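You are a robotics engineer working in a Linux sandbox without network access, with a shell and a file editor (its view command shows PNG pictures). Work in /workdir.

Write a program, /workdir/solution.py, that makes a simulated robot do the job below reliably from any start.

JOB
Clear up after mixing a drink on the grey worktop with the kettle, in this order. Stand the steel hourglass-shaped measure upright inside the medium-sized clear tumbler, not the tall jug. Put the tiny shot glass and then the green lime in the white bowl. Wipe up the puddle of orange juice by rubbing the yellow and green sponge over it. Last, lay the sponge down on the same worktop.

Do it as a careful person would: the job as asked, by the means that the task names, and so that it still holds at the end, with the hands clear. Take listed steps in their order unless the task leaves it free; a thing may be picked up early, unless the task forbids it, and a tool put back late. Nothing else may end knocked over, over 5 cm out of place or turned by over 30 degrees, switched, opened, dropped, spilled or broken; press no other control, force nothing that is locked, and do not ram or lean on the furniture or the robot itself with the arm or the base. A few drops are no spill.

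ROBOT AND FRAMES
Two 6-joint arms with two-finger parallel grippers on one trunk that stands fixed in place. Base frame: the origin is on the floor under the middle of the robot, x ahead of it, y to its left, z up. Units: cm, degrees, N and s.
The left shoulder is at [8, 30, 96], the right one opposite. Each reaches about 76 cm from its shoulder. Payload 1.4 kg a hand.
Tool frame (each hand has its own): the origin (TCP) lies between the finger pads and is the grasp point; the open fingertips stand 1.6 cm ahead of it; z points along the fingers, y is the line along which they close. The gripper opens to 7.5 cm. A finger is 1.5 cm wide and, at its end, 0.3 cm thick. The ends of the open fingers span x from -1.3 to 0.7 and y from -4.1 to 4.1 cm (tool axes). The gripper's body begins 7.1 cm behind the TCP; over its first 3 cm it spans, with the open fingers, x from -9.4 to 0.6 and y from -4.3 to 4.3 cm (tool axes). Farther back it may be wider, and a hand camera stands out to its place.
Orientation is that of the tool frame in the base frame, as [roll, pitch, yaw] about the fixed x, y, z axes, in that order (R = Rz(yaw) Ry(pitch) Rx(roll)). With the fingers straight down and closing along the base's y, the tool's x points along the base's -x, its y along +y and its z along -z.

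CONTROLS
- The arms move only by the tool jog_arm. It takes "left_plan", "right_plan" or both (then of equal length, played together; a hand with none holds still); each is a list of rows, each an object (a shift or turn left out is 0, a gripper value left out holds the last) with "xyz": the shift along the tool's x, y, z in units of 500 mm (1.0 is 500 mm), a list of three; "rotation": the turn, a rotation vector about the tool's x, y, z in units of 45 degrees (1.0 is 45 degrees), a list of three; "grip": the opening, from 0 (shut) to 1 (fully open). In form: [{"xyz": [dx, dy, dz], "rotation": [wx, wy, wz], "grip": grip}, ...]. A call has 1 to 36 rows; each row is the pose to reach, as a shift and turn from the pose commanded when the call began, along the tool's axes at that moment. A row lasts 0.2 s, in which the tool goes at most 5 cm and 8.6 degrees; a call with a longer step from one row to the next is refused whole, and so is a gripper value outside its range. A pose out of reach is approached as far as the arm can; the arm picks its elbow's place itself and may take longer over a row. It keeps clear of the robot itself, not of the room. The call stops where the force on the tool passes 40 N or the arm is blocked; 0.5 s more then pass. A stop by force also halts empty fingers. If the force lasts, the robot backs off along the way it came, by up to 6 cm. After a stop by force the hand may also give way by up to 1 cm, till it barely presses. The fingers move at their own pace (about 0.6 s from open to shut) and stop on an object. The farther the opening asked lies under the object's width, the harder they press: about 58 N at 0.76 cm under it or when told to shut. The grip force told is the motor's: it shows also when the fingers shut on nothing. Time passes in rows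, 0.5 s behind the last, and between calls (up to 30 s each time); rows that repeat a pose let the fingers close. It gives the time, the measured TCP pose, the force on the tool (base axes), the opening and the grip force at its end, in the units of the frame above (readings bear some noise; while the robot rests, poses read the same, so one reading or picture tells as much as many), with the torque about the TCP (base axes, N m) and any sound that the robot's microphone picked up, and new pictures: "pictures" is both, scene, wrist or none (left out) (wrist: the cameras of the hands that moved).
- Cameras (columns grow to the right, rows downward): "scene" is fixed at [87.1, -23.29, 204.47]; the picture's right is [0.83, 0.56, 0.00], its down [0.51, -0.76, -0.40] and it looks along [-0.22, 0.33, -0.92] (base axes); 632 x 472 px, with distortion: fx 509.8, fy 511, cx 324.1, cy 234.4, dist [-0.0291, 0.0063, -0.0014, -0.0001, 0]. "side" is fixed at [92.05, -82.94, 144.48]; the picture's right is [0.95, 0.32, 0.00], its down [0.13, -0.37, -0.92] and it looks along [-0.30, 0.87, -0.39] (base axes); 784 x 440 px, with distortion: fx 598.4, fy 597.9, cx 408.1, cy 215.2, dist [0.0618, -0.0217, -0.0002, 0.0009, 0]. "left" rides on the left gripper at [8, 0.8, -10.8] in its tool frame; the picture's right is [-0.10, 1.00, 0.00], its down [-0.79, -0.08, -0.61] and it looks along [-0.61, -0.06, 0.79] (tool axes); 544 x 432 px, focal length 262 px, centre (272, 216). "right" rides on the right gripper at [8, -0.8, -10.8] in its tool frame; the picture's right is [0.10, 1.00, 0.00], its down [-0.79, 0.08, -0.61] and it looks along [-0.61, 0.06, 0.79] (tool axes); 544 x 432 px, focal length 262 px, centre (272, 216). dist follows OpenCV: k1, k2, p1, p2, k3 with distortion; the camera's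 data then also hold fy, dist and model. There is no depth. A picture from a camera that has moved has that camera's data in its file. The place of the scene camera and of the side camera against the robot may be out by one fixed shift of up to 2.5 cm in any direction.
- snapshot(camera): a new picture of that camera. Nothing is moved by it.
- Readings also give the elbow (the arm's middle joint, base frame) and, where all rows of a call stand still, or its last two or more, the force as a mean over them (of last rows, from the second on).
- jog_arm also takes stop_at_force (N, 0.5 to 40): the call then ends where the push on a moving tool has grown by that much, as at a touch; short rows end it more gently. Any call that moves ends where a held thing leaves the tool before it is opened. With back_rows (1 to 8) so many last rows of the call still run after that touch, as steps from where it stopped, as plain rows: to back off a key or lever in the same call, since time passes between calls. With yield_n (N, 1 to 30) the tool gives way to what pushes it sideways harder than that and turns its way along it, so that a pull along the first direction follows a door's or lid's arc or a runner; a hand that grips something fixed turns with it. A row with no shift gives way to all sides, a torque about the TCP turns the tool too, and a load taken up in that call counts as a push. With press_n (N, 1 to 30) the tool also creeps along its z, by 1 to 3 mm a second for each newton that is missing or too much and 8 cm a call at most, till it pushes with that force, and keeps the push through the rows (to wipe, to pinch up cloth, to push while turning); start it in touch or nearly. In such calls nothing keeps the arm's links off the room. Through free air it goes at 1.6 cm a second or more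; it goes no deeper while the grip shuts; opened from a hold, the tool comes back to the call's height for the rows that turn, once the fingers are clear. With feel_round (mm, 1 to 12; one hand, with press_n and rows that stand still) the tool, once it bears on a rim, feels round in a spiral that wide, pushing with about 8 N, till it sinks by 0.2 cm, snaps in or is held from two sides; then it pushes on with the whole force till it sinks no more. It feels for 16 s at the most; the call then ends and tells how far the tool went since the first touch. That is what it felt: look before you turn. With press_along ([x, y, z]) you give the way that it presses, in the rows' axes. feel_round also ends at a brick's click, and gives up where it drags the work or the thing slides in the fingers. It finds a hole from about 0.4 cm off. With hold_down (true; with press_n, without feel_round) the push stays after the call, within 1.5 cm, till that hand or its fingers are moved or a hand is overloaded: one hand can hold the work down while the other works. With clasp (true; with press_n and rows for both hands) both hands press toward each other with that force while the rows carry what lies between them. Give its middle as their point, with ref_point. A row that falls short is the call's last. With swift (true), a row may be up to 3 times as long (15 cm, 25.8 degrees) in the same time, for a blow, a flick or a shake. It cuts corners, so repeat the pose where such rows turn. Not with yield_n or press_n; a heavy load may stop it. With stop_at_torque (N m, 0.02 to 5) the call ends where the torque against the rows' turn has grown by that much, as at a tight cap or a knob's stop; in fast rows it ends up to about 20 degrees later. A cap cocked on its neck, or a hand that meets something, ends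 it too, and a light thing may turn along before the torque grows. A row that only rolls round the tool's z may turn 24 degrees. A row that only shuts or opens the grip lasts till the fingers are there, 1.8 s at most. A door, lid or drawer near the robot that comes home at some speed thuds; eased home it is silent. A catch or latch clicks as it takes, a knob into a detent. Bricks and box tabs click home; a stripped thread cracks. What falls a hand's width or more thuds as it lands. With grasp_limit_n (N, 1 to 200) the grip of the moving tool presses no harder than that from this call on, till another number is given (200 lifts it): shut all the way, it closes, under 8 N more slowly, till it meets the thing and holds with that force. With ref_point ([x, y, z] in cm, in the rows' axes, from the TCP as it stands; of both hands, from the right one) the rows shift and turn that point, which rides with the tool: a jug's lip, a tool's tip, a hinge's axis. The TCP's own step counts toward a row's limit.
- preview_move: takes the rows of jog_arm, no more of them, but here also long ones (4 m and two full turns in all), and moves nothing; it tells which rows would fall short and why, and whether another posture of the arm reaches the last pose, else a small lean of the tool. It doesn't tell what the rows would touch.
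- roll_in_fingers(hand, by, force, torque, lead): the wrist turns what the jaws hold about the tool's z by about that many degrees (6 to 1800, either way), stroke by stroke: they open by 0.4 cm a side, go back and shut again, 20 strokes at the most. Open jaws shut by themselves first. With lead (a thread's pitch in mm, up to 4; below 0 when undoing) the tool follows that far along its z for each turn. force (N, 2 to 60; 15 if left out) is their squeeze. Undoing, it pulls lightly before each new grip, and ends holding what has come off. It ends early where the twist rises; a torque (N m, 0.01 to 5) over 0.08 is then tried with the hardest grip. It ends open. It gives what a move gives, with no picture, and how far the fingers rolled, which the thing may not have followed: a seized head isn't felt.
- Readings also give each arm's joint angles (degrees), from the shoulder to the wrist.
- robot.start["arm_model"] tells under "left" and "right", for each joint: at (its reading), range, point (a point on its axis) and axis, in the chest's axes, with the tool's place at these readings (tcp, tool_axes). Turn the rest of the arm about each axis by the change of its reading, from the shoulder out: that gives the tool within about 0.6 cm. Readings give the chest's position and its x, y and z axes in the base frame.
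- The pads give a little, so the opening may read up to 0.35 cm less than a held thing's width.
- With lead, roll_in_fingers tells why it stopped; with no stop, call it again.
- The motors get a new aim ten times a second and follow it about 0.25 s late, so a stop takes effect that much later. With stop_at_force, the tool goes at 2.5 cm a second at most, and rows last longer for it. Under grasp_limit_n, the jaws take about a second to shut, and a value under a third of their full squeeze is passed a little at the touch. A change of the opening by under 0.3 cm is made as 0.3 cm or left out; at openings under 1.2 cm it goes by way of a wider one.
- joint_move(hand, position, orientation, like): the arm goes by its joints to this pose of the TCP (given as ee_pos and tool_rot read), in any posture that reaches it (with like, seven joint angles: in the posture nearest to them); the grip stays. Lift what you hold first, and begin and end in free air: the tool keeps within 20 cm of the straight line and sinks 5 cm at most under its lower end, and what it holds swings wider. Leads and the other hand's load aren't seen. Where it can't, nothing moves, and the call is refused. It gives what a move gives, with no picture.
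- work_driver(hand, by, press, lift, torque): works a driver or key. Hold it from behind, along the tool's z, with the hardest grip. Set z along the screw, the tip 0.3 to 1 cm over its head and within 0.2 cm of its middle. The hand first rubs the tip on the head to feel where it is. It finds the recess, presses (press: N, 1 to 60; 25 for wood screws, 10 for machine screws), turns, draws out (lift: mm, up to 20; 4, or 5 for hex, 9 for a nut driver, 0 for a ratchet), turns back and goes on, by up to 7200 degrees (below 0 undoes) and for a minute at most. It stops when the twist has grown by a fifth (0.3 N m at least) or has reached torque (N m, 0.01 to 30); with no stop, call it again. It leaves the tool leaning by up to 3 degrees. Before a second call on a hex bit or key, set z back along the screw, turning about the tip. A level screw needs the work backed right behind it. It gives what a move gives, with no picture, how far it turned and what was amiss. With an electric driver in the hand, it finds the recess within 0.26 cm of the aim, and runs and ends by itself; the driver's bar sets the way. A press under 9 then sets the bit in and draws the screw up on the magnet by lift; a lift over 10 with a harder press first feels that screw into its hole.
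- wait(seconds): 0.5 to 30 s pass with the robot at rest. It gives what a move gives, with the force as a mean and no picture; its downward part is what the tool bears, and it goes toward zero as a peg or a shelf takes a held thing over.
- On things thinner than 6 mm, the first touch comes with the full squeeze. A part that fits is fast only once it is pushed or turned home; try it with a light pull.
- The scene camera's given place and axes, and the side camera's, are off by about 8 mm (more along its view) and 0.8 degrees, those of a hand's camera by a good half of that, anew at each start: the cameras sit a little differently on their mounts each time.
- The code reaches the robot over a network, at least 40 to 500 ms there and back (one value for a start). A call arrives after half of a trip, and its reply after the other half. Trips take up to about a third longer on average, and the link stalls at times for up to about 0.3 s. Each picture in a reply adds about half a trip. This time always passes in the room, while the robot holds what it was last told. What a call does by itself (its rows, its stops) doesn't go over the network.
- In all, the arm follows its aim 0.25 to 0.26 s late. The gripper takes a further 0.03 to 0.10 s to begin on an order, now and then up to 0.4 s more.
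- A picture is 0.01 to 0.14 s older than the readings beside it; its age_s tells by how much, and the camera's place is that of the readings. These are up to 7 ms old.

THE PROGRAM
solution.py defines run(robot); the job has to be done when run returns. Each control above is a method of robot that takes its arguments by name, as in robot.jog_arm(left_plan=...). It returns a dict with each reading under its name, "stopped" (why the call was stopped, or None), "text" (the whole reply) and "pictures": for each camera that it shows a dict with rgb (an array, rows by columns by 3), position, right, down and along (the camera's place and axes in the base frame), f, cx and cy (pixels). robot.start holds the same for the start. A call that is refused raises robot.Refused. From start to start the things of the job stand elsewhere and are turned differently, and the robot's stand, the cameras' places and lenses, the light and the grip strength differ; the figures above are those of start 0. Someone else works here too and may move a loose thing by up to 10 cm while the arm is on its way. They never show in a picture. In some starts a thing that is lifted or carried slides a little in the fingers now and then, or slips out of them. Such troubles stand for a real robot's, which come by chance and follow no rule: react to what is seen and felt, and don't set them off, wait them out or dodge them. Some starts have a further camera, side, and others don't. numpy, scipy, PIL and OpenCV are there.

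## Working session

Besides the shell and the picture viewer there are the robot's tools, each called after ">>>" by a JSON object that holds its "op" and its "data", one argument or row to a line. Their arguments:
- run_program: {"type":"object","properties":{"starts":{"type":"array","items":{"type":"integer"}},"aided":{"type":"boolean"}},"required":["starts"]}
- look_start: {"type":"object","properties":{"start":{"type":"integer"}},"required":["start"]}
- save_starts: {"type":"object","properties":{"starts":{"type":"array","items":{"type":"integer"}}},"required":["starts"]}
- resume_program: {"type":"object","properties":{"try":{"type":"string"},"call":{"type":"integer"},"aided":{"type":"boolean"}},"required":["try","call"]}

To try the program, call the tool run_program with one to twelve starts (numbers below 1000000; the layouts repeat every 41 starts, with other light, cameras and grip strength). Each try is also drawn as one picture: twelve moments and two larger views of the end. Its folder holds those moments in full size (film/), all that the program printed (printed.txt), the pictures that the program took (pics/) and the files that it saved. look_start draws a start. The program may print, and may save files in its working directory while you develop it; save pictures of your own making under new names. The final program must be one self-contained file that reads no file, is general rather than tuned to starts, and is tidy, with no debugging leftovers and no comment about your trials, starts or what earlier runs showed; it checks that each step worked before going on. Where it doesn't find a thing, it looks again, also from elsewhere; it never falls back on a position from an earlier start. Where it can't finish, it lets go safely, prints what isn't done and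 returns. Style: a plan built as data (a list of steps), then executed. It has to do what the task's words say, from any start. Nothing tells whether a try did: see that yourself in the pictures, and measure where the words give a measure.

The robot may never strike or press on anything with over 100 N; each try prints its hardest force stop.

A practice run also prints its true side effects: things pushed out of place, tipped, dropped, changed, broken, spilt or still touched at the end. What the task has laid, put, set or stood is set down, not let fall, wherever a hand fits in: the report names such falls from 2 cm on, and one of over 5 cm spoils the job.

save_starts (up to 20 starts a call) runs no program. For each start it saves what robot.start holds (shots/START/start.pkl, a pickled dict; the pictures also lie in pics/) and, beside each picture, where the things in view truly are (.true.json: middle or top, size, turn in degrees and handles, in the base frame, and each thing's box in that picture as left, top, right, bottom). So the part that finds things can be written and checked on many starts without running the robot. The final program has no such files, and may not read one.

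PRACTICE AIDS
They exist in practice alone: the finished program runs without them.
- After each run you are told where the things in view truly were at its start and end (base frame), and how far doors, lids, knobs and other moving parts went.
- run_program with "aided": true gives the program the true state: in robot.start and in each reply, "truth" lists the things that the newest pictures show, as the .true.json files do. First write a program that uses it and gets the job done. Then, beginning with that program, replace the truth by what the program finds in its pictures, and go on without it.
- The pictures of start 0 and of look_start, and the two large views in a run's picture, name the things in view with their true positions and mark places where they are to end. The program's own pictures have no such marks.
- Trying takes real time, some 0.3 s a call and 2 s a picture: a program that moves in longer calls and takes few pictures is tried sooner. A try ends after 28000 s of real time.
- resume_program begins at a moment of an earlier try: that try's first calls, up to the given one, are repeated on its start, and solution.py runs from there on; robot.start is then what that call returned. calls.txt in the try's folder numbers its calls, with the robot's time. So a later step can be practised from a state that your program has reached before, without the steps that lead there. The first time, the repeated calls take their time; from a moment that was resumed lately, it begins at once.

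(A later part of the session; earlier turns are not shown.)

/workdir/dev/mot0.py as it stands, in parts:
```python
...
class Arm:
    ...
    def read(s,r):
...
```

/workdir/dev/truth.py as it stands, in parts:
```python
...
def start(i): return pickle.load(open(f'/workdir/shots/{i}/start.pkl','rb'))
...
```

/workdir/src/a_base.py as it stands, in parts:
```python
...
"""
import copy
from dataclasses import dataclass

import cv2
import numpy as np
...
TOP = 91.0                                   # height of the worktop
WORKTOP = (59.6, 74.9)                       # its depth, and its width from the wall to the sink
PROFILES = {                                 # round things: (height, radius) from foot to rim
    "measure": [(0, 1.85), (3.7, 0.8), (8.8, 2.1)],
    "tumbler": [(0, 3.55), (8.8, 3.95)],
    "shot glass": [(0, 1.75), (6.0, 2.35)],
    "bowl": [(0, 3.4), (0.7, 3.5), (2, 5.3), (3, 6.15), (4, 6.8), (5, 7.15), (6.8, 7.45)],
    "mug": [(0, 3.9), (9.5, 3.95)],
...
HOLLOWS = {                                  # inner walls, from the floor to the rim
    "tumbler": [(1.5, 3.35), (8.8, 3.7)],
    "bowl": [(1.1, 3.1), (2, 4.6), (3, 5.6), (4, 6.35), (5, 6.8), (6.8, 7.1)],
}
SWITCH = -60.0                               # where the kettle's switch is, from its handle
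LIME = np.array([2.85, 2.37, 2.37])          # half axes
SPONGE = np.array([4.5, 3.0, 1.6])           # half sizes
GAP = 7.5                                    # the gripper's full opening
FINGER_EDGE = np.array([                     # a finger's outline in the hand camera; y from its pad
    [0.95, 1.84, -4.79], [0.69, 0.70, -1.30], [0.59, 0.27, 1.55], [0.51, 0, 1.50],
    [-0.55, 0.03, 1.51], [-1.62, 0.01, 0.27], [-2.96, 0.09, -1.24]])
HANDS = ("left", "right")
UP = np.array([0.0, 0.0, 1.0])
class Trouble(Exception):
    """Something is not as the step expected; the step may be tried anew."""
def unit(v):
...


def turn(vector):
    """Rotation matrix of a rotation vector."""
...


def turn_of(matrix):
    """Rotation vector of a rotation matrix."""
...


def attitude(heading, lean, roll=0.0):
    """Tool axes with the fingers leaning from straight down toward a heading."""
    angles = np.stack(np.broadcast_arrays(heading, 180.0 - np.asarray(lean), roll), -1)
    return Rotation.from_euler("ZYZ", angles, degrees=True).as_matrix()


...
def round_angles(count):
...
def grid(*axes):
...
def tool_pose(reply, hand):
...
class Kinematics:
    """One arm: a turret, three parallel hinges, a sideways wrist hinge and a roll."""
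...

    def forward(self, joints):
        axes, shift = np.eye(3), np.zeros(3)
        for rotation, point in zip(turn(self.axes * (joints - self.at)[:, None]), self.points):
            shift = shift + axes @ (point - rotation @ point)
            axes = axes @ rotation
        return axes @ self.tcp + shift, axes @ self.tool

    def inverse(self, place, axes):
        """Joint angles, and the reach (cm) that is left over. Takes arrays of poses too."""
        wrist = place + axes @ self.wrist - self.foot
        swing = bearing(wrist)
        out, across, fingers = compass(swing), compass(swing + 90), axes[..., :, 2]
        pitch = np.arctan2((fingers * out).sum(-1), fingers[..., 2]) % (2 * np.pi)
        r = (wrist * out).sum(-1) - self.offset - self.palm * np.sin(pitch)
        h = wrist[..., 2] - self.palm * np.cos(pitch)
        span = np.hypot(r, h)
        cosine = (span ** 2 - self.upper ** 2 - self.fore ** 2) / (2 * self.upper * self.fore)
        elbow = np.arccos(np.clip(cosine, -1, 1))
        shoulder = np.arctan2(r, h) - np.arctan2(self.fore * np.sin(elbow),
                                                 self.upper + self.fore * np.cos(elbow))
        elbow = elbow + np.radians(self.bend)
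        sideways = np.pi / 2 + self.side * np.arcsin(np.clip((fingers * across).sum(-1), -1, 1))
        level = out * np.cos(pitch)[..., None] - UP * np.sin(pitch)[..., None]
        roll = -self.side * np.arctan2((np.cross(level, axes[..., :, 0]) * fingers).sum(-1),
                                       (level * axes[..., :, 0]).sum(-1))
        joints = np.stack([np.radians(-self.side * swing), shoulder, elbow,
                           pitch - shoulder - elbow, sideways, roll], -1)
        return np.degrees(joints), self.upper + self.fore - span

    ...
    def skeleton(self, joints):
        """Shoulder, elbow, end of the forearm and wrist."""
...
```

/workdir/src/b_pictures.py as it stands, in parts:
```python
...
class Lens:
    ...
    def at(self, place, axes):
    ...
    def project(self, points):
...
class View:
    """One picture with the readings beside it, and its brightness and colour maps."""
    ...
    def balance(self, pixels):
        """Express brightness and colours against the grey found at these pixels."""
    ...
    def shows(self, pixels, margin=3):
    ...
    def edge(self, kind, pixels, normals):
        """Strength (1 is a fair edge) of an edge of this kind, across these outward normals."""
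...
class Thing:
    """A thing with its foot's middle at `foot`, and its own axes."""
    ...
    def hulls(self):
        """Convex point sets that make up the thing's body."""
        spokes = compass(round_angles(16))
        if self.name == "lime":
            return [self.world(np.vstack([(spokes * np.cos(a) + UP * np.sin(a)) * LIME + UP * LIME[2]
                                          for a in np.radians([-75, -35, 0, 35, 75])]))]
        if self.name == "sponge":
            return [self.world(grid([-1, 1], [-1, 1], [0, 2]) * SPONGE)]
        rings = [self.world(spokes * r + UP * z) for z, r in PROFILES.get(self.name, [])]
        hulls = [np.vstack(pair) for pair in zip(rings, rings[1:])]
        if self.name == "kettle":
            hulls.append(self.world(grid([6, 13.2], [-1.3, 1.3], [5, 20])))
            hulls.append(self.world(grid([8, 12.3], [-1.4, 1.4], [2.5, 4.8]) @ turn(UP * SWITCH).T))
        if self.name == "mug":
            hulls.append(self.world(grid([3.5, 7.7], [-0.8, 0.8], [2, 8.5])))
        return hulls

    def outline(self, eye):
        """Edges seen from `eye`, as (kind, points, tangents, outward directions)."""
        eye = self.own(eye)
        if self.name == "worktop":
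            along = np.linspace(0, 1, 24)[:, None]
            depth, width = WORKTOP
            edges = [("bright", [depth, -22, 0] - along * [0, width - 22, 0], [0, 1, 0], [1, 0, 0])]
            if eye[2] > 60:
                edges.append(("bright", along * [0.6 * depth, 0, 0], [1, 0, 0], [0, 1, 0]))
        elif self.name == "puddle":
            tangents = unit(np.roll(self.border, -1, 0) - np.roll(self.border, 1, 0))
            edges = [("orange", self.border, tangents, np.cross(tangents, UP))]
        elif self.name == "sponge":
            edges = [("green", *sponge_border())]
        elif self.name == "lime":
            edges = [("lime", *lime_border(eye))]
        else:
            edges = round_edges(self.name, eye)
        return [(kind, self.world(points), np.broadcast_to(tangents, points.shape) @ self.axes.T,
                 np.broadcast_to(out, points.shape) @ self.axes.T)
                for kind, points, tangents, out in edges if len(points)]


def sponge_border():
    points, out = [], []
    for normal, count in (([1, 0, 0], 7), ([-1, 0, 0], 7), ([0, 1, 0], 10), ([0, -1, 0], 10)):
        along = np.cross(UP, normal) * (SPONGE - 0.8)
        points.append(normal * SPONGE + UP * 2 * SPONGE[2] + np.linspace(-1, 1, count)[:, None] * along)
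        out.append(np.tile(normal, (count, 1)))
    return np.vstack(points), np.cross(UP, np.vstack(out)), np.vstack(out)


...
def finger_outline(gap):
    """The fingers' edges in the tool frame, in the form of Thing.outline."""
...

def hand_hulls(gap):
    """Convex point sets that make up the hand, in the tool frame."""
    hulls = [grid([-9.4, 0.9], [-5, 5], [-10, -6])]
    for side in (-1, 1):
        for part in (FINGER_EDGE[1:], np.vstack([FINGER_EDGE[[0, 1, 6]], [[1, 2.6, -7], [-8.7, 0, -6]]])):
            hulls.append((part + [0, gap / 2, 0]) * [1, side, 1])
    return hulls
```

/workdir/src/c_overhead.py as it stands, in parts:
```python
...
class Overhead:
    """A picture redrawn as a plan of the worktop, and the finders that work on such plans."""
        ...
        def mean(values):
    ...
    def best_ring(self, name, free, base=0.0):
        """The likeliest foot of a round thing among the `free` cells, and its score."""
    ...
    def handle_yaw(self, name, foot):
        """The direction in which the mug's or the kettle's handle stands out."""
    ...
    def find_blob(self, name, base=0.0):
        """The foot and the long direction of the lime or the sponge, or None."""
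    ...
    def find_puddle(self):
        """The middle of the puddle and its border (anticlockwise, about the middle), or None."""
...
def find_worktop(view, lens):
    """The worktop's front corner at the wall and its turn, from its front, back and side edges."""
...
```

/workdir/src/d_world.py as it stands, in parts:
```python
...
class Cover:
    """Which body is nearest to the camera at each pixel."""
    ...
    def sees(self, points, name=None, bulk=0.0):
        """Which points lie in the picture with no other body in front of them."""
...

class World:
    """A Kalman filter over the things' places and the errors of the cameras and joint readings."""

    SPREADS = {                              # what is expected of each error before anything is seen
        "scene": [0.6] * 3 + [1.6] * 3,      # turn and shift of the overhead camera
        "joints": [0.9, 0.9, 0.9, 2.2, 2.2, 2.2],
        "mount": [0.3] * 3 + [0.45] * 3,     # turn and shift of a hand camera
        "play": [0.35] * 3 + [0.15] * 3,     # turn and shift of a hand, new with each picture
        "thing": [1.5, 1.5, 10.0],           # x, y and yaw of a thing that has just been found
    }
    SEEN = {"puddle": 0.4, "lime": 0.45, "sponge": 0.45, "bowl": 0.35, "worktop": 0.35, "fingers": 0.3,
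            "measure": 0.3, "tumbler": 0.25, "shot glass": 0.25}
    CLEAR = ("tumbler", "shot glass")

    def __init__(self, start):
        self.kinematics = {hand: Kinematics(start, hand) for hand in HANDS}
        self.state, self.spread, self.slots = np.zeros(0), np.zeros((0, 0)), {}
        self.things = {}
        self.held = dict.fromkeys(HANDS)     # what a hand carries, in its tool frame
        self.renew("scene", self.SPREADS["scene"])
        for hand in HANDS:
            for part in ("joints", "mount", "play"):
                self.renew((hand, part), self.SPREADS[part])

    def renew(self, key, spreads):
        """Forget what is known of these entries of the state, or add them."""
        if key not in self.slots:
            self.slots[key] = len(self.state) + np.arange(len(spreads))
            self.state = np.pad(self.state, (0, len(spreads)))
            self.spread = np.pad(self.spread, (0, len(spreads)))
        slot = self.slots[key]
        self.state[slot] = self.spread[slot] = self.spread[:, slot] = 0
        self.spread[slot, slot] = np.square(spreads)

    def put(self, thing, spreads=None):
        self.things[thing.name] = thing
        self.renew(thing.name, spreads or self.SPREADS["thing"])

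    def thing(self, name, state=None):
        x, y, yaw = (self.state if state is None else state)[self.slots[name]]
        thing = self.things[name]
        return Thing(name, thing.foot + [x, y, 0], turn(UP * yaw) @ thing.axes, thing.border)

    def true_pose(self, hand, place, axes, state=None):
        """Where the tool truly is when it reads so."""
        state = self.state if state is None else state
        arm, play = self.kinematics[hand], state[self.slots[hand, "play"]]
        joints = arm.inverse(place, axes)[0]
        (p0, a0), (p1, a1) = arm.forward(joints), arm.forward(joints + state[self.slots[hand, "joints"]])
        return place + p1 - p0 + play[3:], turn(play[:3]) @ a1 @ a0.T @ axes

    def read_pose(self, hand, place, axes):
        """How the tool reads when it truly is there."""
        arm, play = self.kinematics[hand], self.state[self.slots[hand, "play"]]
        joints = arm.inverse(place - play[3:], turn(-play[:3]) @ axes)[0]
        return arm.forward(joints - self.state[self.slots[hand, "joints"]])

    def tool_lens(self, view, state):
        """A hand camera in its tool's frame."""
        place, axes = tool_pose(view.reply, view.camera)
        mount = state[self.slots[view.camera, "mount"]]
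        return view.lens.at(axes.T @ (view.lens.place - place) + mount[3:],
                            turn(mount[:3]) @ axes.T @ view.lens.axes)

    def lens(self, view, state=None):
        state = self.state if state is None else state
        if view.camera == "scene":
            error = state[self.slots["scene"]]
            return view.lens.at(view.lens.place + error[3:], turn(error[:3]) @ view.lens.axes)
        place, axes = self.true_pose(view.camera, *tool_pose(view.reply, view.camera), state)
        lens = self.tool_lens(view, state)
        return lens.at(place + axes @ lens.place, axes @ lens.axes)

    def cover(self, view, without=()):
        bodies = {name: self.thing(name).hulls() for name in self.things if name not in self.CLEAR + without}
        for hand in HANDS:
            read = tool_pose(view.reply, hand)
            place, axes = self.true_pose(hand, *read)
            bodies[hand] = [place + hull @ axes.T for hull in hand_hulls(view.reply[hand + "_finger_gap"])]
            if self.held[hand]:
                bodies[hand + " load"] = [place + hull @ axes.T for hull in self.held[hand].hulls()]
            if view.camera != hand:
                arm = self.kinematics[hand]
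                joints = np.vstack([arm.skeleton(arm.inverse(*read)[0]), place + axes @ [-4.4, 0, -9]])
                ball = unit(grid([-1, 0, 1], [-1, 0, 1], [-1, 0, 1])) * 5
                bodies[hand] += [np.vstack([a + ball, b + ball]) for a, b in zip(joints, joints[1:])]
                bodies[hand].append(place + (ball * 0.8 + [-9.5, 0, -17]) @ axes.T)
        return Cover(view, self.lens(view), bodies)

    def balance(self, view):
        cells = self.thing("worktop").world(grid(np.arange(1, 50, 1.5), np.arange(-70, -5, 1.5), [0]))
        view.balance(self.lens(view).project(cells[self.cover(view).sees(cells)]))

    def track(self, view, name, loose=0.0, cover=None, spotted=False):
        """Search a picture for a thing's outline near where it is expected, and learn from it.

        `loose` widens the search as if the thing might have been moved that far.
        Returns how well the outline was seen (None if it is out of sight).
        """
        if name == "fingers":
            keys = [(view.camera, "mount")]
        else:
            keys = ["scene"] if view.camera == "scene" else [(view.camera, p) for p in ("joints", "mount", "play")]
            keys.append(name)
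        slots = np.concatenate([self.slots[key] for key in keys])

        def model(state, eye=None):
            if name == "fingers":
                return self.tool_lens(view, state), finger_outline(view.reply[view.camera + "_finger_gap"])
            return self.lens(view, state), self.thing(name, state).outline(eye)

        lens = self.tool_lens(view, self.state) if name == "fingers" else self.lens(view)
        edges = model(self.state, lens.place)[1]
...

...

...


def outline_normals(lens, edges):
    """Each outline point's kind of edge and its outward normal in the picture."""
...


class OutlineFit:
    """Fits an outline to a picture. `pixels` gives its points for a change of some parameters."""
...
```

```bash
cd /workdir/src; python3 - <<'E'
p='a_base.py'; s=open(p).read()
s=s.replace('''SWITCH = -60.0                               # where the kettle's switch is, from its handle
''','''SWITCH = -60.0                               # where the kettle's switch is, from its handle
BOXES = {                                    # other parts: (yaw, middle, half sizes)
    "kettle": [(0, (9.6, 0, 12.5), (3.6, 1.3, 7.5)), (SWITCH, (10.2, 0, 3.6), (2.2, 1.4, 1.2))],
    "mug": [(0, (5.6, 0, 5.2), (2.1, 0.8, 3.3))],
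    "sponge": [(0, (0, 0, 1.6), (4.5, 3.0, 1.6))],
}
''')
s=s.replace("import copy\nfrom dataclasses import dataclass\n","import copy\nfrom dataclasses import dataclass\nfrom functools import lru_cache\n")
a=s.index('    def forward(self'); b=s.index('    def inverse(')
s=s[:a]+'''    def forward(self, joints):
        """The tool's place and axes. Takes arrays of postures too."""
        place, axes = self.tcp, self.tool
        for k in reversed(range(6)):
            rotation = turn(self.axes[k] * (joints[..., k, None] - self.at[k]))
            place, axes = self.points[k] + apply(rotation, place - self.points[k]), rotation @ axes
        return place, axes

'''+s[b:]
s=s.replace('''def attitude(''','''def apply(matrices, vectors):
    return np.einsum("...ij,...j->...i", matrices, vectors)


def attitude(''')
open(p,'w').write(s)

p='b_pictures.py'; s=open(p).read()
a=s.index('        if self.name == "sponge":\n            return [self.world(grid'); b=s.index('    def outline(self, eye):')
s=s[:a]+'''        rings = [self.world(spokes * r + UP * z) for z, r in PROFILES.get(self.name, [])]
        corners = grid(np.linspace(-1, 1, 4), [-1, 0, 1], [-1, 1])
        return ([np.vstack(pair) for pair in zip(rings, rings[1:])] +
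                [self.world((middle + corners * half) @ turn(UP * yaw).T)
                 for yaw, middle, half in BOXES.get(self.name, [])])

    def distance(self, points):
        """How far points are from the thing (negative inside it)."""
        own = self.own(points)
        if self.name == "worktop":
            x, y, z = np.moveaxis(own, -1, 0)
            return np.minimum(np.maximum(-x, z), np.minimum(np.maximum(-x - 4, -y), WORKTOP[0] - x))
        if self.name == "lime":
            return (np.linalg.norm((own - UP * LIME[2]) / LIME, axis=-1) - 1) * LIME[2]
        result = np.full(own.shape[:-1], np.inf)
        if self.name in PROFILES:
            table = section(self.name)
            rows = np.clip((own[..., 2] + 10) * 20 + 0.5, 0, len(table) - 1).astype(int)
            result = table[rows, np.minimum(np.hypot(own[..., 0], own[..., 1]) * 20 + 0.5, 399).astype(int)]
        for yaw, middle, half in BOXES.get(self.name, []):
            excess = abs(own @ turn(UP * yaw) - middle) - half
            result = np.minimum(result, np.linalg.norm(np.maximum(excess, 0), axis=-1) + np.minimum(excess.max(-1), 0))
        return result

'''+s[b:]
s=s.replace('''def sponge_border():''','''@lru_cache(None)
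def section(name):
    """Distances to a round thing, by height (from 10 cm below it) and radius, in steps of 0.5 mm."""
    inner = HOLLOWS.get(name, PROFILES[name][-1:])
    polygon = np.array([(0, 0)] + PROFILES[name] + inner[::-1] + [(inner[0][0], 0)])
    body = cv2.fillPoly(np.zeros((900, 400), np.uint8), [np.int32(np.round((polygon[:, ::-1] + [0, 10]) * 20))], 1)
    outside, inside = (cv2.distanceTransform(mask, cv2.DIST_L2, cv2.DIST_MASK_PRECISE) for mask in (1 - body, body))
    return (outside - inside) / 20


def sponge_border():''')
s=s.replace('''def hand_hulls(gap):''','''@lru_cache(None)
def hand_balls(gap):
    """Balls that fill the hand with its camera, as rows of x, y, z (tool frame) and radius."""
    finger = [(1.35, 0.18, (0.4, -0.4)), (0.0, 0.27, (0.35, -0.6, -1.5)), (-1.3, 0.38, (0.3, -1.2, -2.6)),
              (-3.0, 0.65, (0.2, -2.0, -4.3)), (-4.8, 0.95, (0.0, -3.0, -6.2)), (-6.5, 1.3, (-0.3, -4.0, -7.6))]
    balls = [(x, side * (gap / 2 + r), z, r) for z, r, xs in finger for x in xs for side in (-1, 1)]
    balls += [(x, y, -8.7, 3.0) for x in (-1.8, -7.0) for y in (-2.5, 2.5)]
    balls += [(-4.4, 0, -13, 4.0), (-9, 0, -17, 4.0), (1.5, 0, -12, 1.4), (5, 0, -12, 1.4), (9, 0, -12, 2.3)]
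    return np.array(balls)


def hand_hulls(gap):''')
open(p,'w').write(s)

p='d_world.py'; s=open(p).read()
a=s.index('class World:'); b=s.index('def outline_normals')
s=s[:a]+'''class World:
    """A Kalman filter over the things' poses and the errors of the cameras and joint readings."""

    SPREADS = {                              # shifts and turns that are expected before anything is seen
        "scene": [1.6] * 3 + [0.6] * 3,      # of the overhead camera
        "joints": [0.9, 0.9, 0.9, 2.2, 2.2, 2.2],
        "mount": [0.45] * 3 + [0.3] * 3,     # of a hand camera
        "play": [0.15] * 3 + [0.35] * 3,     # of a hand, new with each picture
    }
    SEEN = {"puddle": 0.45, "lime": 0.45, "sponge": 0.4, "bowl": 0.35, "worktop": 0.35, "fingers": 0.3,
            "measure": 0.3, "tumbler": 0.3, "shot glass": 0.3}
    CLEAR = ("tumbler", "shot glass")

    def __init__(self, start):
        self.kinematics = {hand: Kinematics(start, hand) for hand in HANDS}
        self.state, self.spread, self.slots = np.zeros(0), np.zeros((0, 0)), {}
        self.things = {}
        self.holders = {}                    # the hands that carry things; these are kept in the tool frame
        self.renew("scene", self.SPREADS["scene"])
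        for hand in HANDS:
            for part in ("joints", "mount", "play"):
                self.renew((hand, part), self.SPREADS[part])

    def renew(self, key, spreads):
        """Forget what is known of these entries of the state, or add them."""
        if key not in self.slots:
            self.slots[key] = len(self.state) + np.arange(len(spreads))
            self.state = np.pad(self.state, (0, len(spreads)))
            self.spread = np.pad(self.spread, (0, len(spreads)))
        slot = self.slots[key]
        self.state[slot] = self.spread[slot] = self.spread[:, slot] = 0
        self.loosen(key, spreads)

    def loosen(self, key, spreads):
        self.spread[self.slots[key], self.slots[key]] += np.square(spreads)

    def put(self, thing, doubt, holder=None):
        self.forget(thing.name)
        self.things[thing.name] = thing
        if holder:
            self.holders[thing.name] = holder
        self.renew(thing.name, doubt * self.freedom(thing.name))

    def forget(self, name):
        self.things.pop(name, None)
        self.holders.pop(name, None)

    def freedom(self, name):
        """The shifts and turns that a thing can make, for each centimetre of doubt."""
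        if name in self.holders:
            return np.array([1, 0.2, 1, 0, 10, 0])
        raised = name == "lime" and self.things[name].foot[2] > TOP + 0.5
        return np.array([1, 1, 0.4 * raised, 0, 0, {"lime": 10, "sponge": 5, "worktop": 0.3}.get(name, 0)])

    def thing(self, name, state=None):
        change, thing = (self.state if state is None else state)[self.slots[name]], self.things[name]
        rotation = turn(change[3:])
        foot = rotation @ thing.foot if name in self.holders else thing.foot
        return Thing(name, foot + change[:3], rotation @ thing.axes, thing.border)

    def standing(self):
        return [self.thing(name) for name in self.things if name not in self.holders]

    def load(self, hand):
        return next((self.thing(name) for name, holder in self.holders.items() if holder == hand), None)

    def true_pose(self, hand, reply, state=None):
        """Where the tool truly is when it reads so."""
        state = self.state if state is None else state
        arm, play = self.kinematics[hand], state[self.slots[hand, "play"]]
        place, axes = arm.forward(arm.inverse(*tool_pose(reply, hand))[0] + state[self.slots[hand, "joints"]])
        return place + play[:3], turn(play[3:]) @ axes

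    def read_joints(self, hand, place, axes):
        """How the joints read when the tool truly is there."""
        play = self.state[self.slots[hand, "play"]]
        joints = self.kinematics[hand].inverse(place - play[:3], turn(-play[3:]) @ axes)[0]
        return joints - self.state[self.slots[hand, "joints"]]

    def lens(self, view, state=None, in_hand=False):
        """A picture's camera in the base frame, or a hand camera in its tool's frame."""
        state = self.state if state is None else state
        if view.camera == "scene":
            error = state[self.slots["scene"]]
            return view.lens.at(view.lens.place + error[:3], turn(error[3:]) @ view.lens.axes)
        read_place, read_axes = tool_pose(view.reply, view.camera)
        error = state[self.slots[view.camera, "mount"]]
        place = read_axes.T @ (view.lens.place - read_place) + error[:3]
        axes = turn(error[3:]) @ read_axes.T @ view.lens.axes
        if in_hand:
            return view.lens.at(place, axes)
        tool_place, tool_axes = self.true_pose(view.camera, view.reply, state)
        return view.lens.at(tool_place + tool_axes @ place, tool_axes @ axes)

    def cover(self, view, without=()):
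        bodies = {thing.name: thing.hulls() for thing in self.standing() if thing.name not in self.CLEAR + without}
        for hand, arm in self.kinematics.items():
            place, axes = self.true_pose(hand, view.reply)
            bodies[hand] = [place + hull @ axes.T for hull in hand_hulls(view.reply[hand + "_finger_gap"])]
            if self.load(hand):
                bodies[hand] += [place + hull @ axes.T for hull in self.load(hand).hulls()]
            if view.camera != hand:
                joints = np.vstack([arm.skeleton(arm.inverse(place, axes)[0]), place + axes @ [-4.4, 0, -9]])
                ball = unit(grid([-1, 0, 1], [-1, 0, 1], [-1, 0, 1]))
                bodies[hand] += [np.vstack([a + 4.5 * ball, b + 4.5 * ball]) for a, b in zip(joints, joints[1:])]
                bodies[hand] += [place + (ball * r + [x, y, z]) @ axes.T for x, y, z, r in hand_balls(GAP)[-4:]]
        return Cover(view, self.lens(view), bodies)

    def track(self, view, name, cover=None, doubt=0.0, spotted=False):
        """Search a picture for a thing's outline near where it is expected, and learn from it.

        With `doubt` the thing may have been moved about that far; a thing that has been `spotted`
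        in this very picture is not searched for. Returns how well the outline was seen, or None
        if it is out of sight.
        """
        hand, in_hand = view.camera, name == "fingers" or name in self.holders
        keys = ["scene"] if hand == "scene" else [(hand, "mount")] + [(hand, "joints"), (hand, "play")] * (not in_hand)
        slots = np.concatenate([self.slots[key] for key in keys + [name] if key in self.slots])
        lens = self.lens(view, in_hand=in_hand)
        edges = finger_outline(view.reply[hand + "_finger_gap"]) if name == "fingers" else self.thing(name).outline(lens.place)
        points = np.vstack([edge[1] for edge in edges])
        if name == "fingers":
            shown = view.shows(lens.project(points))
        elif in_hand:
            shown = Cover(view, lens, {hand: hand_hulls(view.reply[hand + "_finger_gap"])}).sees(points, bulk=4)
        else:
            shown = cover.sees(points, name)
        if shown.sum() < max(12, (0.2 if in_hand else 0.35) * len(shown)):
            return None
        kinds, normals = (v[shown] for v in outline_normals(lens, edges))
        own = points[shown] if name == "fingers" else self.thing(name).own(points[shown])

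        def pixels(change):
            state = self.state.copy()
            state[slots] += change
            return self.lens(view, state, in_hand).project(own if name == "fingers" else self.thing(name, state).world(own))

        def fitted(spreads):
            spread = self.spread[np.ix_(slots, slots)] + np.diag(np.pad(spreads, (len(slots) - 6, 0)) ** 2)
            scope = np.diag(np.pad(0.2 * self.freedom(name), (len(slots) - 6, 0)) ** 2) if spotted else spread
            return OutlineFit(view, pixels, kinds, normals, spread, scope)

        fit = fitted(np.zeros(6))
        if doubt:
            moved = fitted(doubt * self.freedom(name))
            if moved.score > max(fit.score + 0.06, self.SEEN[name] + 0.12):
                self.loosen(name, doubt * self.freedom(name))
                fit = moved
        if fit.score > self.SEEN[name]:
            gain = self.spread[:, slots] @ fit.rows.T @ np.linalg.inv(fit.total)
            self.state = self.state + gain @ fit.surprise
            self.spread = self.spread - gain @ fit.total @ gain.T
        return fit.score


'''+s[b:]
open(p,'w').write(s)
E
cat > e_eyes.py <<'E'
class Eyes:
    """Turns pictures into knowledge of the world."""

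    FOUND = {"bowl": 0.3, "kettle": 0.2, "mug": 0.4, "tumbler": 0.3, "shot glass": 0.5, "measure": 0.55}
    HOMES = {"measure": "tumbler", "shot glass": "bowl", "lime": "bowl"}

    def __init__(self, world):
        self.world = world
        self.mirages = []                    # finds that a closer look did not bear out

    def open(self, reply, camera):
        """A picture, balanced against the worktop's grey."""
        world, view = self.world, View(reply, camera)
        if camera != "scene":
            world.renew((camera, "play"), world.SPREADS["play"])
            world.loosen((camera, "joints"), 0.12)
        if "worktop" not in world.things:
            view.balance(view.lens.project(grid(np.arange(50, 80), np.arange(-25, 25), [TOP])))
            corner, yaw = find_worktop(view, view.lens)
            world.put(Thing("worktop", corner, turn(UP * yaw)), 3.0)
        cells = world.thing("worktop").world(grid(np.arange(1, 50, 1.5), np.arange(-70, -5, 1.5), [0]))
        view.balance(world.lens(view).project(cells[world.cover(view).sees(cells)]))
        return view

    def follow(self, view, watched=()):
        """Track all that a picture shows. Returns the scores of the things that should show."""
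        world, scores = self.world, {}
        load = world.load(view.camera)
        if load:
            scores[load.name] = world.track(view, load.name, doubt=0.7)
        elif view.camera != "scene":
            world.track(view, "fingers")
        cover = world.cover(view)
        for name in sorted(world.SEEN, key=lambda name: name in watched):
            if name in world.things and name not in world.holders:
                scores[name] = world.track(view, name, cover, doubt=1.0 * (name in watched))
        return {name: score for name, score in scores.items() if score is not None}

    def find(self, view, names):
        """Search a whole picture for these things. Returns the names of those that were found."""
        world = self.world
        plan = Overhead(view, world.lens(view), world.thing("worktop"))
        found = []
        for name in ("puddle", "lime", "sponge", "bowl", "kettle", "mug", "tumbler", "shot glass", "measure"):
            if name in names:
                thing = self.spot(plan, name, [n for n in names if n not in found])
                if thing:
                    world.put(thing, 3.0)
                    found.append(name)
        cover = world.cover(view)
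        for name in found:
            if name in world.SEEN:
                world.track(view, name, cover, spotted=True)
        return found

    def spot(self, plan, name, unknown):
        """The thing as the plan shows it, on the worktop or in its container, or None."""
        world = self.world
        home = world.thing(self.HOMES[name]) if self.HOMES.get(name) in world.things else None
        if name == "puddle":
            puddle = plan.find_puddle()
            return puddle and Thing(name, puddle[0], np.eye(3), puddle[1])
        if name in ("lime", "sponge"):
            blob = plan.find_blob(name)
            if blob and home and within(blob[0], home):
                blob = plan.find_blob(name, HOLLOWS[home.name][0][0] + 0.4)
            return blob and Thing(name, blob[0], turn(UP * blob[1]))
        rims = plan.cells + UP * PROFILES[name][-1][0]
        free = world.cover(plan.view, tuple(unknown)).sees(rims, bulk=50)
        for thing in world.standing() + self.mirages:
            if thing.name in PROFILES and (thing.name not in unknown or any(thing is m for m in self.mirages)):
                if self.HOMES.get(thing.name) != name:
                    free &= apart(plan.cells, thing.foot) > radius(thing.name) + radius(name) - 0.5
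        options = [plan.best_ring(name, free)]
        if home:
            floor, room = HOLLOWS[home.name][0]
            inside = apart(plan.cells, home.foot) < room - 1
            inside &= world.cover(plan.view, (home.name, *unknown)).sees(rims + UP * floor)
            options.append(plan.best_ring(name, inside, floor))
        foot, score = max(options, key=lambda option: option[1])
        if score < self.FOUND[name]:
            return None
        return Thing(name, foot, turn(UP * (plan.handle_yaw(name, foot) if name in BOXES else 0.0)))


def radius(name):
    return max(r for _, r in PROFILES[name])


def apart(points, other):
    """Distance in plan."""
    return np.linalg.norm((points - other)[..., :2], axis=-1)


def within(point, container):
    return apart(point, container.foot) < HOLLOWS[container.name][-1][1] - 1


E
cat > f_planner.py <<'E'
# ---------------------------------------------------------------------------------------- planning

@dataclass(frozen=True)
class Grip:
    """How a thing is held."""
    height: float                            # of the grasp point above its foot
    width: float
    force: float
    skews: tuple = ()                        # allowed angles between the hand's heading and its long axis
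    sways: tuple = (0,)                      # allowed slopes of the line along which the fingers close


GRIPS = {
    "measure": Grip(7.8, 4.2, 35),
    "shot glass": Grip(4.5, 4.6, 35),
    "lime": Grip(2.6, 4.75, 25, (0, -15, 15, -30, 30), (0, -12, 12)),
    "sponge": Grip(2.3, 6.0, 15, (0,), (0, -10, 10, -20, 20)),
}


@dataclass
class Goal:
    """Places where a thing may be set down."""
    feet: np.ndarray
    costs: np.ndarray
    entry: float                             # height of its foot from which it goes straight down
    tilts: tuple = (0,)                      # by how much it may be tilted as it is let go
    support: str = "worktop"
    yaws: np.ndarray = None                  # how it may be turned, if that matters
    strokes: np.ndarray = None               # shifts that it must be able to make there


@dataclass
class Move:
    """A hand's pose at a thing; `held` is that thing in the tool frame."""
    cost: float
    hand: str = None
    place: np.ndarray = None
    axes: np.ndarray = None
    held: Thing = None
    path: list = None                        # the way down to a set-down


def stand_off(place, axes, share=1.0):
    """The pose from which the hand comes in to a grasp, and to which it withdraws."""
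    return place + share * (4.0 * UP - 3.0 * axes[..., :, 2]), axes


def leaned(axes, angle):
    """The tool's axes with the fingers raised by an angle."""
    return axes @ turn(np.multiply.outer(angle, [0, -1.0, 0]))


def seen_from(thing, place, axes):
    return Thing(thing.name, axes.T @ (thing.foot - place), axes.T @ thing.axes)


class Planner:
    """Chooses poses and routes by reach and clearance among the things as they stand now."""

    SPARE = 0.7                              # reach that is always kept in hand

    def __init__(self, world, without=None):
        self.arms = world.kinematics
        self.things = {thing.name: thing for thing in world.standing() if thing.name not in ("puddle", without)}

    def distance(self, points, ignored=()):
        middle = points.reshape(-1, 3).mean(0)
        extent = apart(points, middle).max() + 18
        return np.min([thing.distance(points) for name, thing in self.things.items()
                       if name == "worktop" or (name not in ignored and apart(thing.foot, middle) < extent)], axis=0)

    def clearance(self, hand, place, axes, gap):
        """The least distance from the hand and its arm to anything, for arrays of poses."""
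        arm, balls = self.arms[hand], hand_balls(round(gap, 1))
        bones = arm.skeleton(arm.inverse(place, axes)[0])
        links = np.einsum("kb,nbi->nki", [[0, 1, 0, 0], [0, .7, .3, 0], [0, .35, .65, 0], [0, 0, 1, 0], [0, 0, 0, 1]], bones)
        points = np.concatenate([place[:, None] + apply(axes[:, None], balls[:, :3]), links], 1)
        return (self.distance(points) - np.r_[balls[:, 3], [4.5] * 5]).min(1)

    def load_clearance(self, place, axes, held, support=None):
        points = place[:, None] + apply(axes[:, None], np.unique(np.vstack(held.hulls()), axis=0))
        if support:
            points = points + UP * np.maximum(TOP + 2 - points[..., 2:], 0)
        return self.distance(points, (support,)).min(1)

    def costs(self, hand, place, axes, gap):
        """What speaks against each pose; infinite where it cannot be taken."""
        spare = self.arms[hand].spare(place, axes)
        costs, able = np.full(len(place), np.inf), spare > self.SPARE
        if able.any():
            clear = self.clearance(hand, place[able], axes[able], gap)
            costs[able] = np.where(clear > 0, np.maximum(1.6 - clear, 0) ** 2 + np.maximum(2.5 - spare[able], 0) ** 2 / 3, np.inf)
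        return costs

    def awkwardness(self, hand, place, axes):
        joints = self.arms[hand].inverse(place, axes)[0]
        lean = np.degrees(np.arccos(np.clip(-axes[:, 2, 2], -1, 1)))
        return ((lean - 30) / 35) ** 2 + ((joints[:, 4] - 90) / 50) ** 2 + (joints[:, 5] / 90) ** 2

    def grasps(self, thing):
        """All ways to take a thing, the best first, each with a key for how it then sits in the hand."""
        grip = GRIPS[thing.name]
        headings = (thing.yaw + np.add.outer([0, 180], grip.skews).ravel()) if grip.skews else round_angles(30)
        options = grid(headings, np.arange(-40, 86, 5), grip.sways)
        axes = attitude(options[:, 0], options[:, 1]) @ turn(np.outer(options[:, 2], [1, 0, 0]))
        place = np.tile(thing.world(UP * grip.height), (len(axes), 1))
        skews = (options[:, 0] - thing.yaw + 90) % 180 - 90 if grip.skews else 0
        moves = []
        for hand in HANDS:
            costs = np.maximum(self.costs(hand, place, axes, GAP), self.costs(hand, *stand_off(place, axes), GAP))
            costs += self.awkwardness(hand, place, axes) + (options[:, 2] / 12) ** 2 + (skews / 20) ** 2
            moves += [(Move(costs[k], hand, place[k], axes[k]), (hand, *options[k, 1:]))
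                      for k in np.flatnonzero(np.isfinite(costs))]
        return sorted(moves, key=lambda move: move[0].cost)

    def grasp(self, thing, goal):
        """The best way to take a thing so that it can then be brought to the goal."""
        best, onward = Move(np.inf), {}
        for move, key in self.grasps(thing):
            if move.cost >= best.cost:
                break
            move.held = seen_from(thing, move.place, move.axes)
            if key not in onward:
                onward[key] = self.set_down(move.hand, move.held, goal, best.cost - move.cost).cost
            move.cost += onward[key]
            best = move if move.cost < best.cost else best
        return best

    def set_down(self, hand, held, goal, limit=np.inf):
        """The best way to bring what a hand holds to the goal."""
        options = grid(np.arange(len(goal.feet)), round_angles(30) if goal.yaws is None else goal.yaws, goal.tilts)
        which, pivot = options[:, 0].astype(int), UP * LIME[2] * (held.name == "lime")
        axes = leaned(turn(np.outer(options[:, 1], UP)) @ held.axes.T, options[:, 2])
        place = goal.feet[which] + pivot - axes @ held.world(pivot)
        costs = goal.costs[which] + (options[:, 2] / (1 + max(goal.tilts))) ** 2 + self.awkwardness(hand, place, axes)
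        able = (costs < limit) & (self.arms[hand].spare(place, axes) > self.SPARE)
        place, axes, costs, gap = place[able], axes[able], costs[able], GRIPS[held.name].width + 0.8
        strain = self.costs(hand, place, axes, gap)
        best = Move(limit)
        for k in np.argsort(costs + strain)[:40]:
            if not costs[k] + strain[k] < best.cost:
                break
            others = [stand_off(place[k], axes[k], share)[0] for share in (0.3, 0.6, 1)]
            others = np.array(others + list(place[k] + goal.strokes if goal.strokes is not None else []))
            same = np.tile(axes[k], (len(others), 1, 1))
            worst = max(strain[k], self.costs(hand, others, same, gap).max())
            if goal.strokes is not None:
                clear = self.load_clearance(others[3:], same[3:], held, goal.support).min()
                worst += np.inf if clear < 0.3 else max(1.5 - clear, 0) ** 2
            for slant in (0, 10, 20):
                path = self.way_down(place[k], axes[k], held, goal.entry, slant)
                cost = costs[k] + slant / 15 + max(worst, self.costs(hand, *path, gap).max())
                if cost < best.cost:
                    best = Move(cost, hand, place[k], axes[k], held, list(zip(*path)))
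        return best if best.hand else Move(np.inf)

    @staticmethod
    def way_down(place, axes, held, entry, slant):
        """Poses in which a load sinks from the entry height, coming upright from a slant."""
        foot, shares = place + axes @ held.foot, np.linspace(1, 0, 7)
        slanted = leaned(axes, slant * np.maximum(1.2 * shares - 0.2, 0))
        rise = max(entry - foot[2], 2.0) + 0.035 * slant
        return foot + np.outer(rise * shares, UP) - slanted @ held.foot, slanted

    def within_reach(self, hand, place, axes):
        """The pose with its fingers raised as far as is needed to reach it, or None."""
        options = leaned(axes, np.arange(0, 46, 2.5))
        able = self.arms[hand].spare(np.tile(place, (len(options), 1)), options) > self.SPARE
        return (place, options[able.argmax()]) if able.any() else None

    def route(self, hand, start, end, gap, held=None):
        """Poses between which the joints can go straight, from start to end, clear of everything."""
        arm = self.arms[hand]
        nodes = []
        for place, axes in (start, end):
            inward = unit((arm.foot - place) * [1, 1, 0])
            poses = [self.within_reach(hand, place + UP * rise + inward * back, axes)
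                     for rise, back in grid([0, 3, 6, 10, 15], [0, 5, 10, 18])[1:]]
            nodes.append([(place, axes)] + [pose for pose in poses if pose])
        joints = [np.array([arm.inverse(*pose)[0] for pose in poses]) for poses in nodes]
        ends = np.array([start[0], end[0]])

        def clear(place, axes):
            clearance = self.clearance(hand, place, axes, gap)
            return np.minimum(clearance, self.load_clearance(place, axes, held)) if held else clearance

        at_ends = clear(ends, np.array([start[1], end[1]])) - 0.3

        def leg(a, b, margin):
            length = np.linalg.norm(arm.forward(a)[0] - arm.forward(b)[0]) + abs(a - b).max() / 4
            place, axes = arm.forward(np.linspace(a, b, int(length / 1.5) + 2))
            needed = np.minimum(margin, (at_ends + 0.25 * np.linalg.norm(place[:, None] - ends, axis=-1)).min(1))
            overhang = np.maximum(3 - self.things["worktop"].own(place)[:, 0], 0).mean() if held else 0
            return length * (1 + overhang) if (clear(place, axes) >= needed).all() else np.inf

        for margin in (2.5, 1.5, 0.7):
            out, home = (np.array([leg(side[0], node, margin) for node in side]) for side in joints)
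            spans = np.linalg.norm(np.array([p for p, _ in nodes[0]])[:, None] - [p for p, _ in nodes[1]], axis=-1)
            least, best = out[:, None] + spans + home, (np.inf,)
            for i, j in zip(*np.unravel_index(np.argsort(least, axis=None), least.shape)):
                if not least[i, j] < best[0] - 8:
                    break
                best = min(best, (out[i] + leg(joints[0][i], joints[1][j], margin) + home[j], i, j))
            if np.isfinite(best[0]):
                return [nodes[0][best[1]], nodes[1][best[2]], end]
        raise Trouble("no clear route")


E
cat > g_arm.py <<'E'
# ------------------------------------------------------------------------------------------- moving

class Arm:
    """Drives one hand to true poses, making up for its joints' friction and sag."""

    FRICTION = np.array([0.15, 0.45, 0.45, 0.35, 0.3, 0.27])     # by how much each joint trails

    def __init__(self, job, hand):
        self.job, self.world, self.hand = job, job.world, hand
        self.kinematics = job.world.kinematics[hand]
        self.trim = np.zeros(6)
        self.start_afresh()

    def start_afresh(self):
        self.command = tool_pose(self.job.reply, self.hand)
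        self.aim, self.way = self.joints, np.zeros(6)
        self.trim = np.zeros(6)

    @property
    def joints(self):
        return self.kinematics.inverse(*tool_pose(self.job.reply, self.hand))[0]

    @property
    def pose(self):
        return self.world.true_pose(self.hand, self.job.reply)

    @property
    def gap(self):
        return self.job.reply[self.hand + "_finger_gap"]

    def jog(self, rows, **options):
        self.job.reply = self.job.robot.jog_arm(**{self.hand + "_plan": rows}, **options)
        return self.job.reply["stopped"]

    def follow(self, poses, pace=3.5, gap=None, learn=True, **options):
        """Go through these poses at `pace` cm a row. Returns why the arm stopped short, or None."""
        commands = []
        for pose in poses:
            goal = self.world.read_joints(self.hand, *pose)
            places, axes = self.kinematics.forward(np.linspace(self.aim, goal, 9))
            shift = np.linalg.norm(np.diff(places, axis=0), axis=1).max()
            angle = np.linalg.norm(turn_of(axes[1:] @ axes[:-1].transpose(0, 2, 1)), axis=1).max()
            steps = int(8 * max(shift, angle / 1.7) / pace) + 1
            self.way = np.clip(self.way + (goal - self.aim) / 0.15, -1, 1)
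            commands += list(np.linspace(self.aim, goal, steps + 1)[1:] + self.trim + self.way * self.FRICTION)
            self.aim = goal
        commands = self.limited(list(zip(*self.kinematics.forward(np.array(commands + commands[-1:])))))
        for first in range(0, len(commands), 36):
            place, axes = self.command
            rows = [{"xyz": list(axes.T @ (p - place) / 50), "rotation": list(turn_of(axes.T @ a) / 45)}
                    for p, a in commands[first:first + 36]]
            if gap is not None:
                rows[0]["grip"] = min(gap / GAP, 1.0)
            stopped = self.jog(rows, **options)
            if stopped:
                self.start_afresh()
                return stopped
            self.command = commands[first:first + 36][-1]
        if learn:
            self.trim = np.clip(self.trim + 0.8 * (self.aim - self.joints), -4, 4)
        return None

    def limited(self, commands):
        """The commands with steps put in wherever one is longer than a row may be."""
        result = [self.command]
        for place, axes in commands:
            last_place, last_axes = result[-1]
            rotation = turn_of(last_axes.T @ axes)
            steps = int(max(np.linalg.norm(place - last_place) / 4.8, np.linalg.norm(rotation) / 8.3)) + 1
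            result += [(last_place + (place - last_place) * k / steps, last_axes @ turn(rotation * k / steps))
                       for k in range(1, steps + 1)]
        return result[1:]

    def move(self, poses, pace=3.5, **options):
        stopped = self.follow(poses, pace, **options)
        if stopped:
            raise Trouble(f"the {self.hand} arm was stopped: {stopped}")

    def settle(self, pose, tolerance=0.2, pace=1.5):
        """Go to a near pose and correct what is left over."""
        for _ in range(4):
            self.move([pose], pace)
            if np.linalg.norm(self.pose[0] - pose[0]) < tolerance:
                return

    def travel(self, pose):
        load = self.world.load(self.hand)
        self.move(Planner(self.world).route(self.hand, self.pose, pose, self.gap, load), 2.5 if load else 3.5)

    def grip(self, gap, force=None):
        options = {"grasp_limit_n": force} if force else {}
        self.jog([{"grip": float(np.clip(gap / GAP, 0, 1))}] * 2, **options)


E
```

```text
(no output)
```

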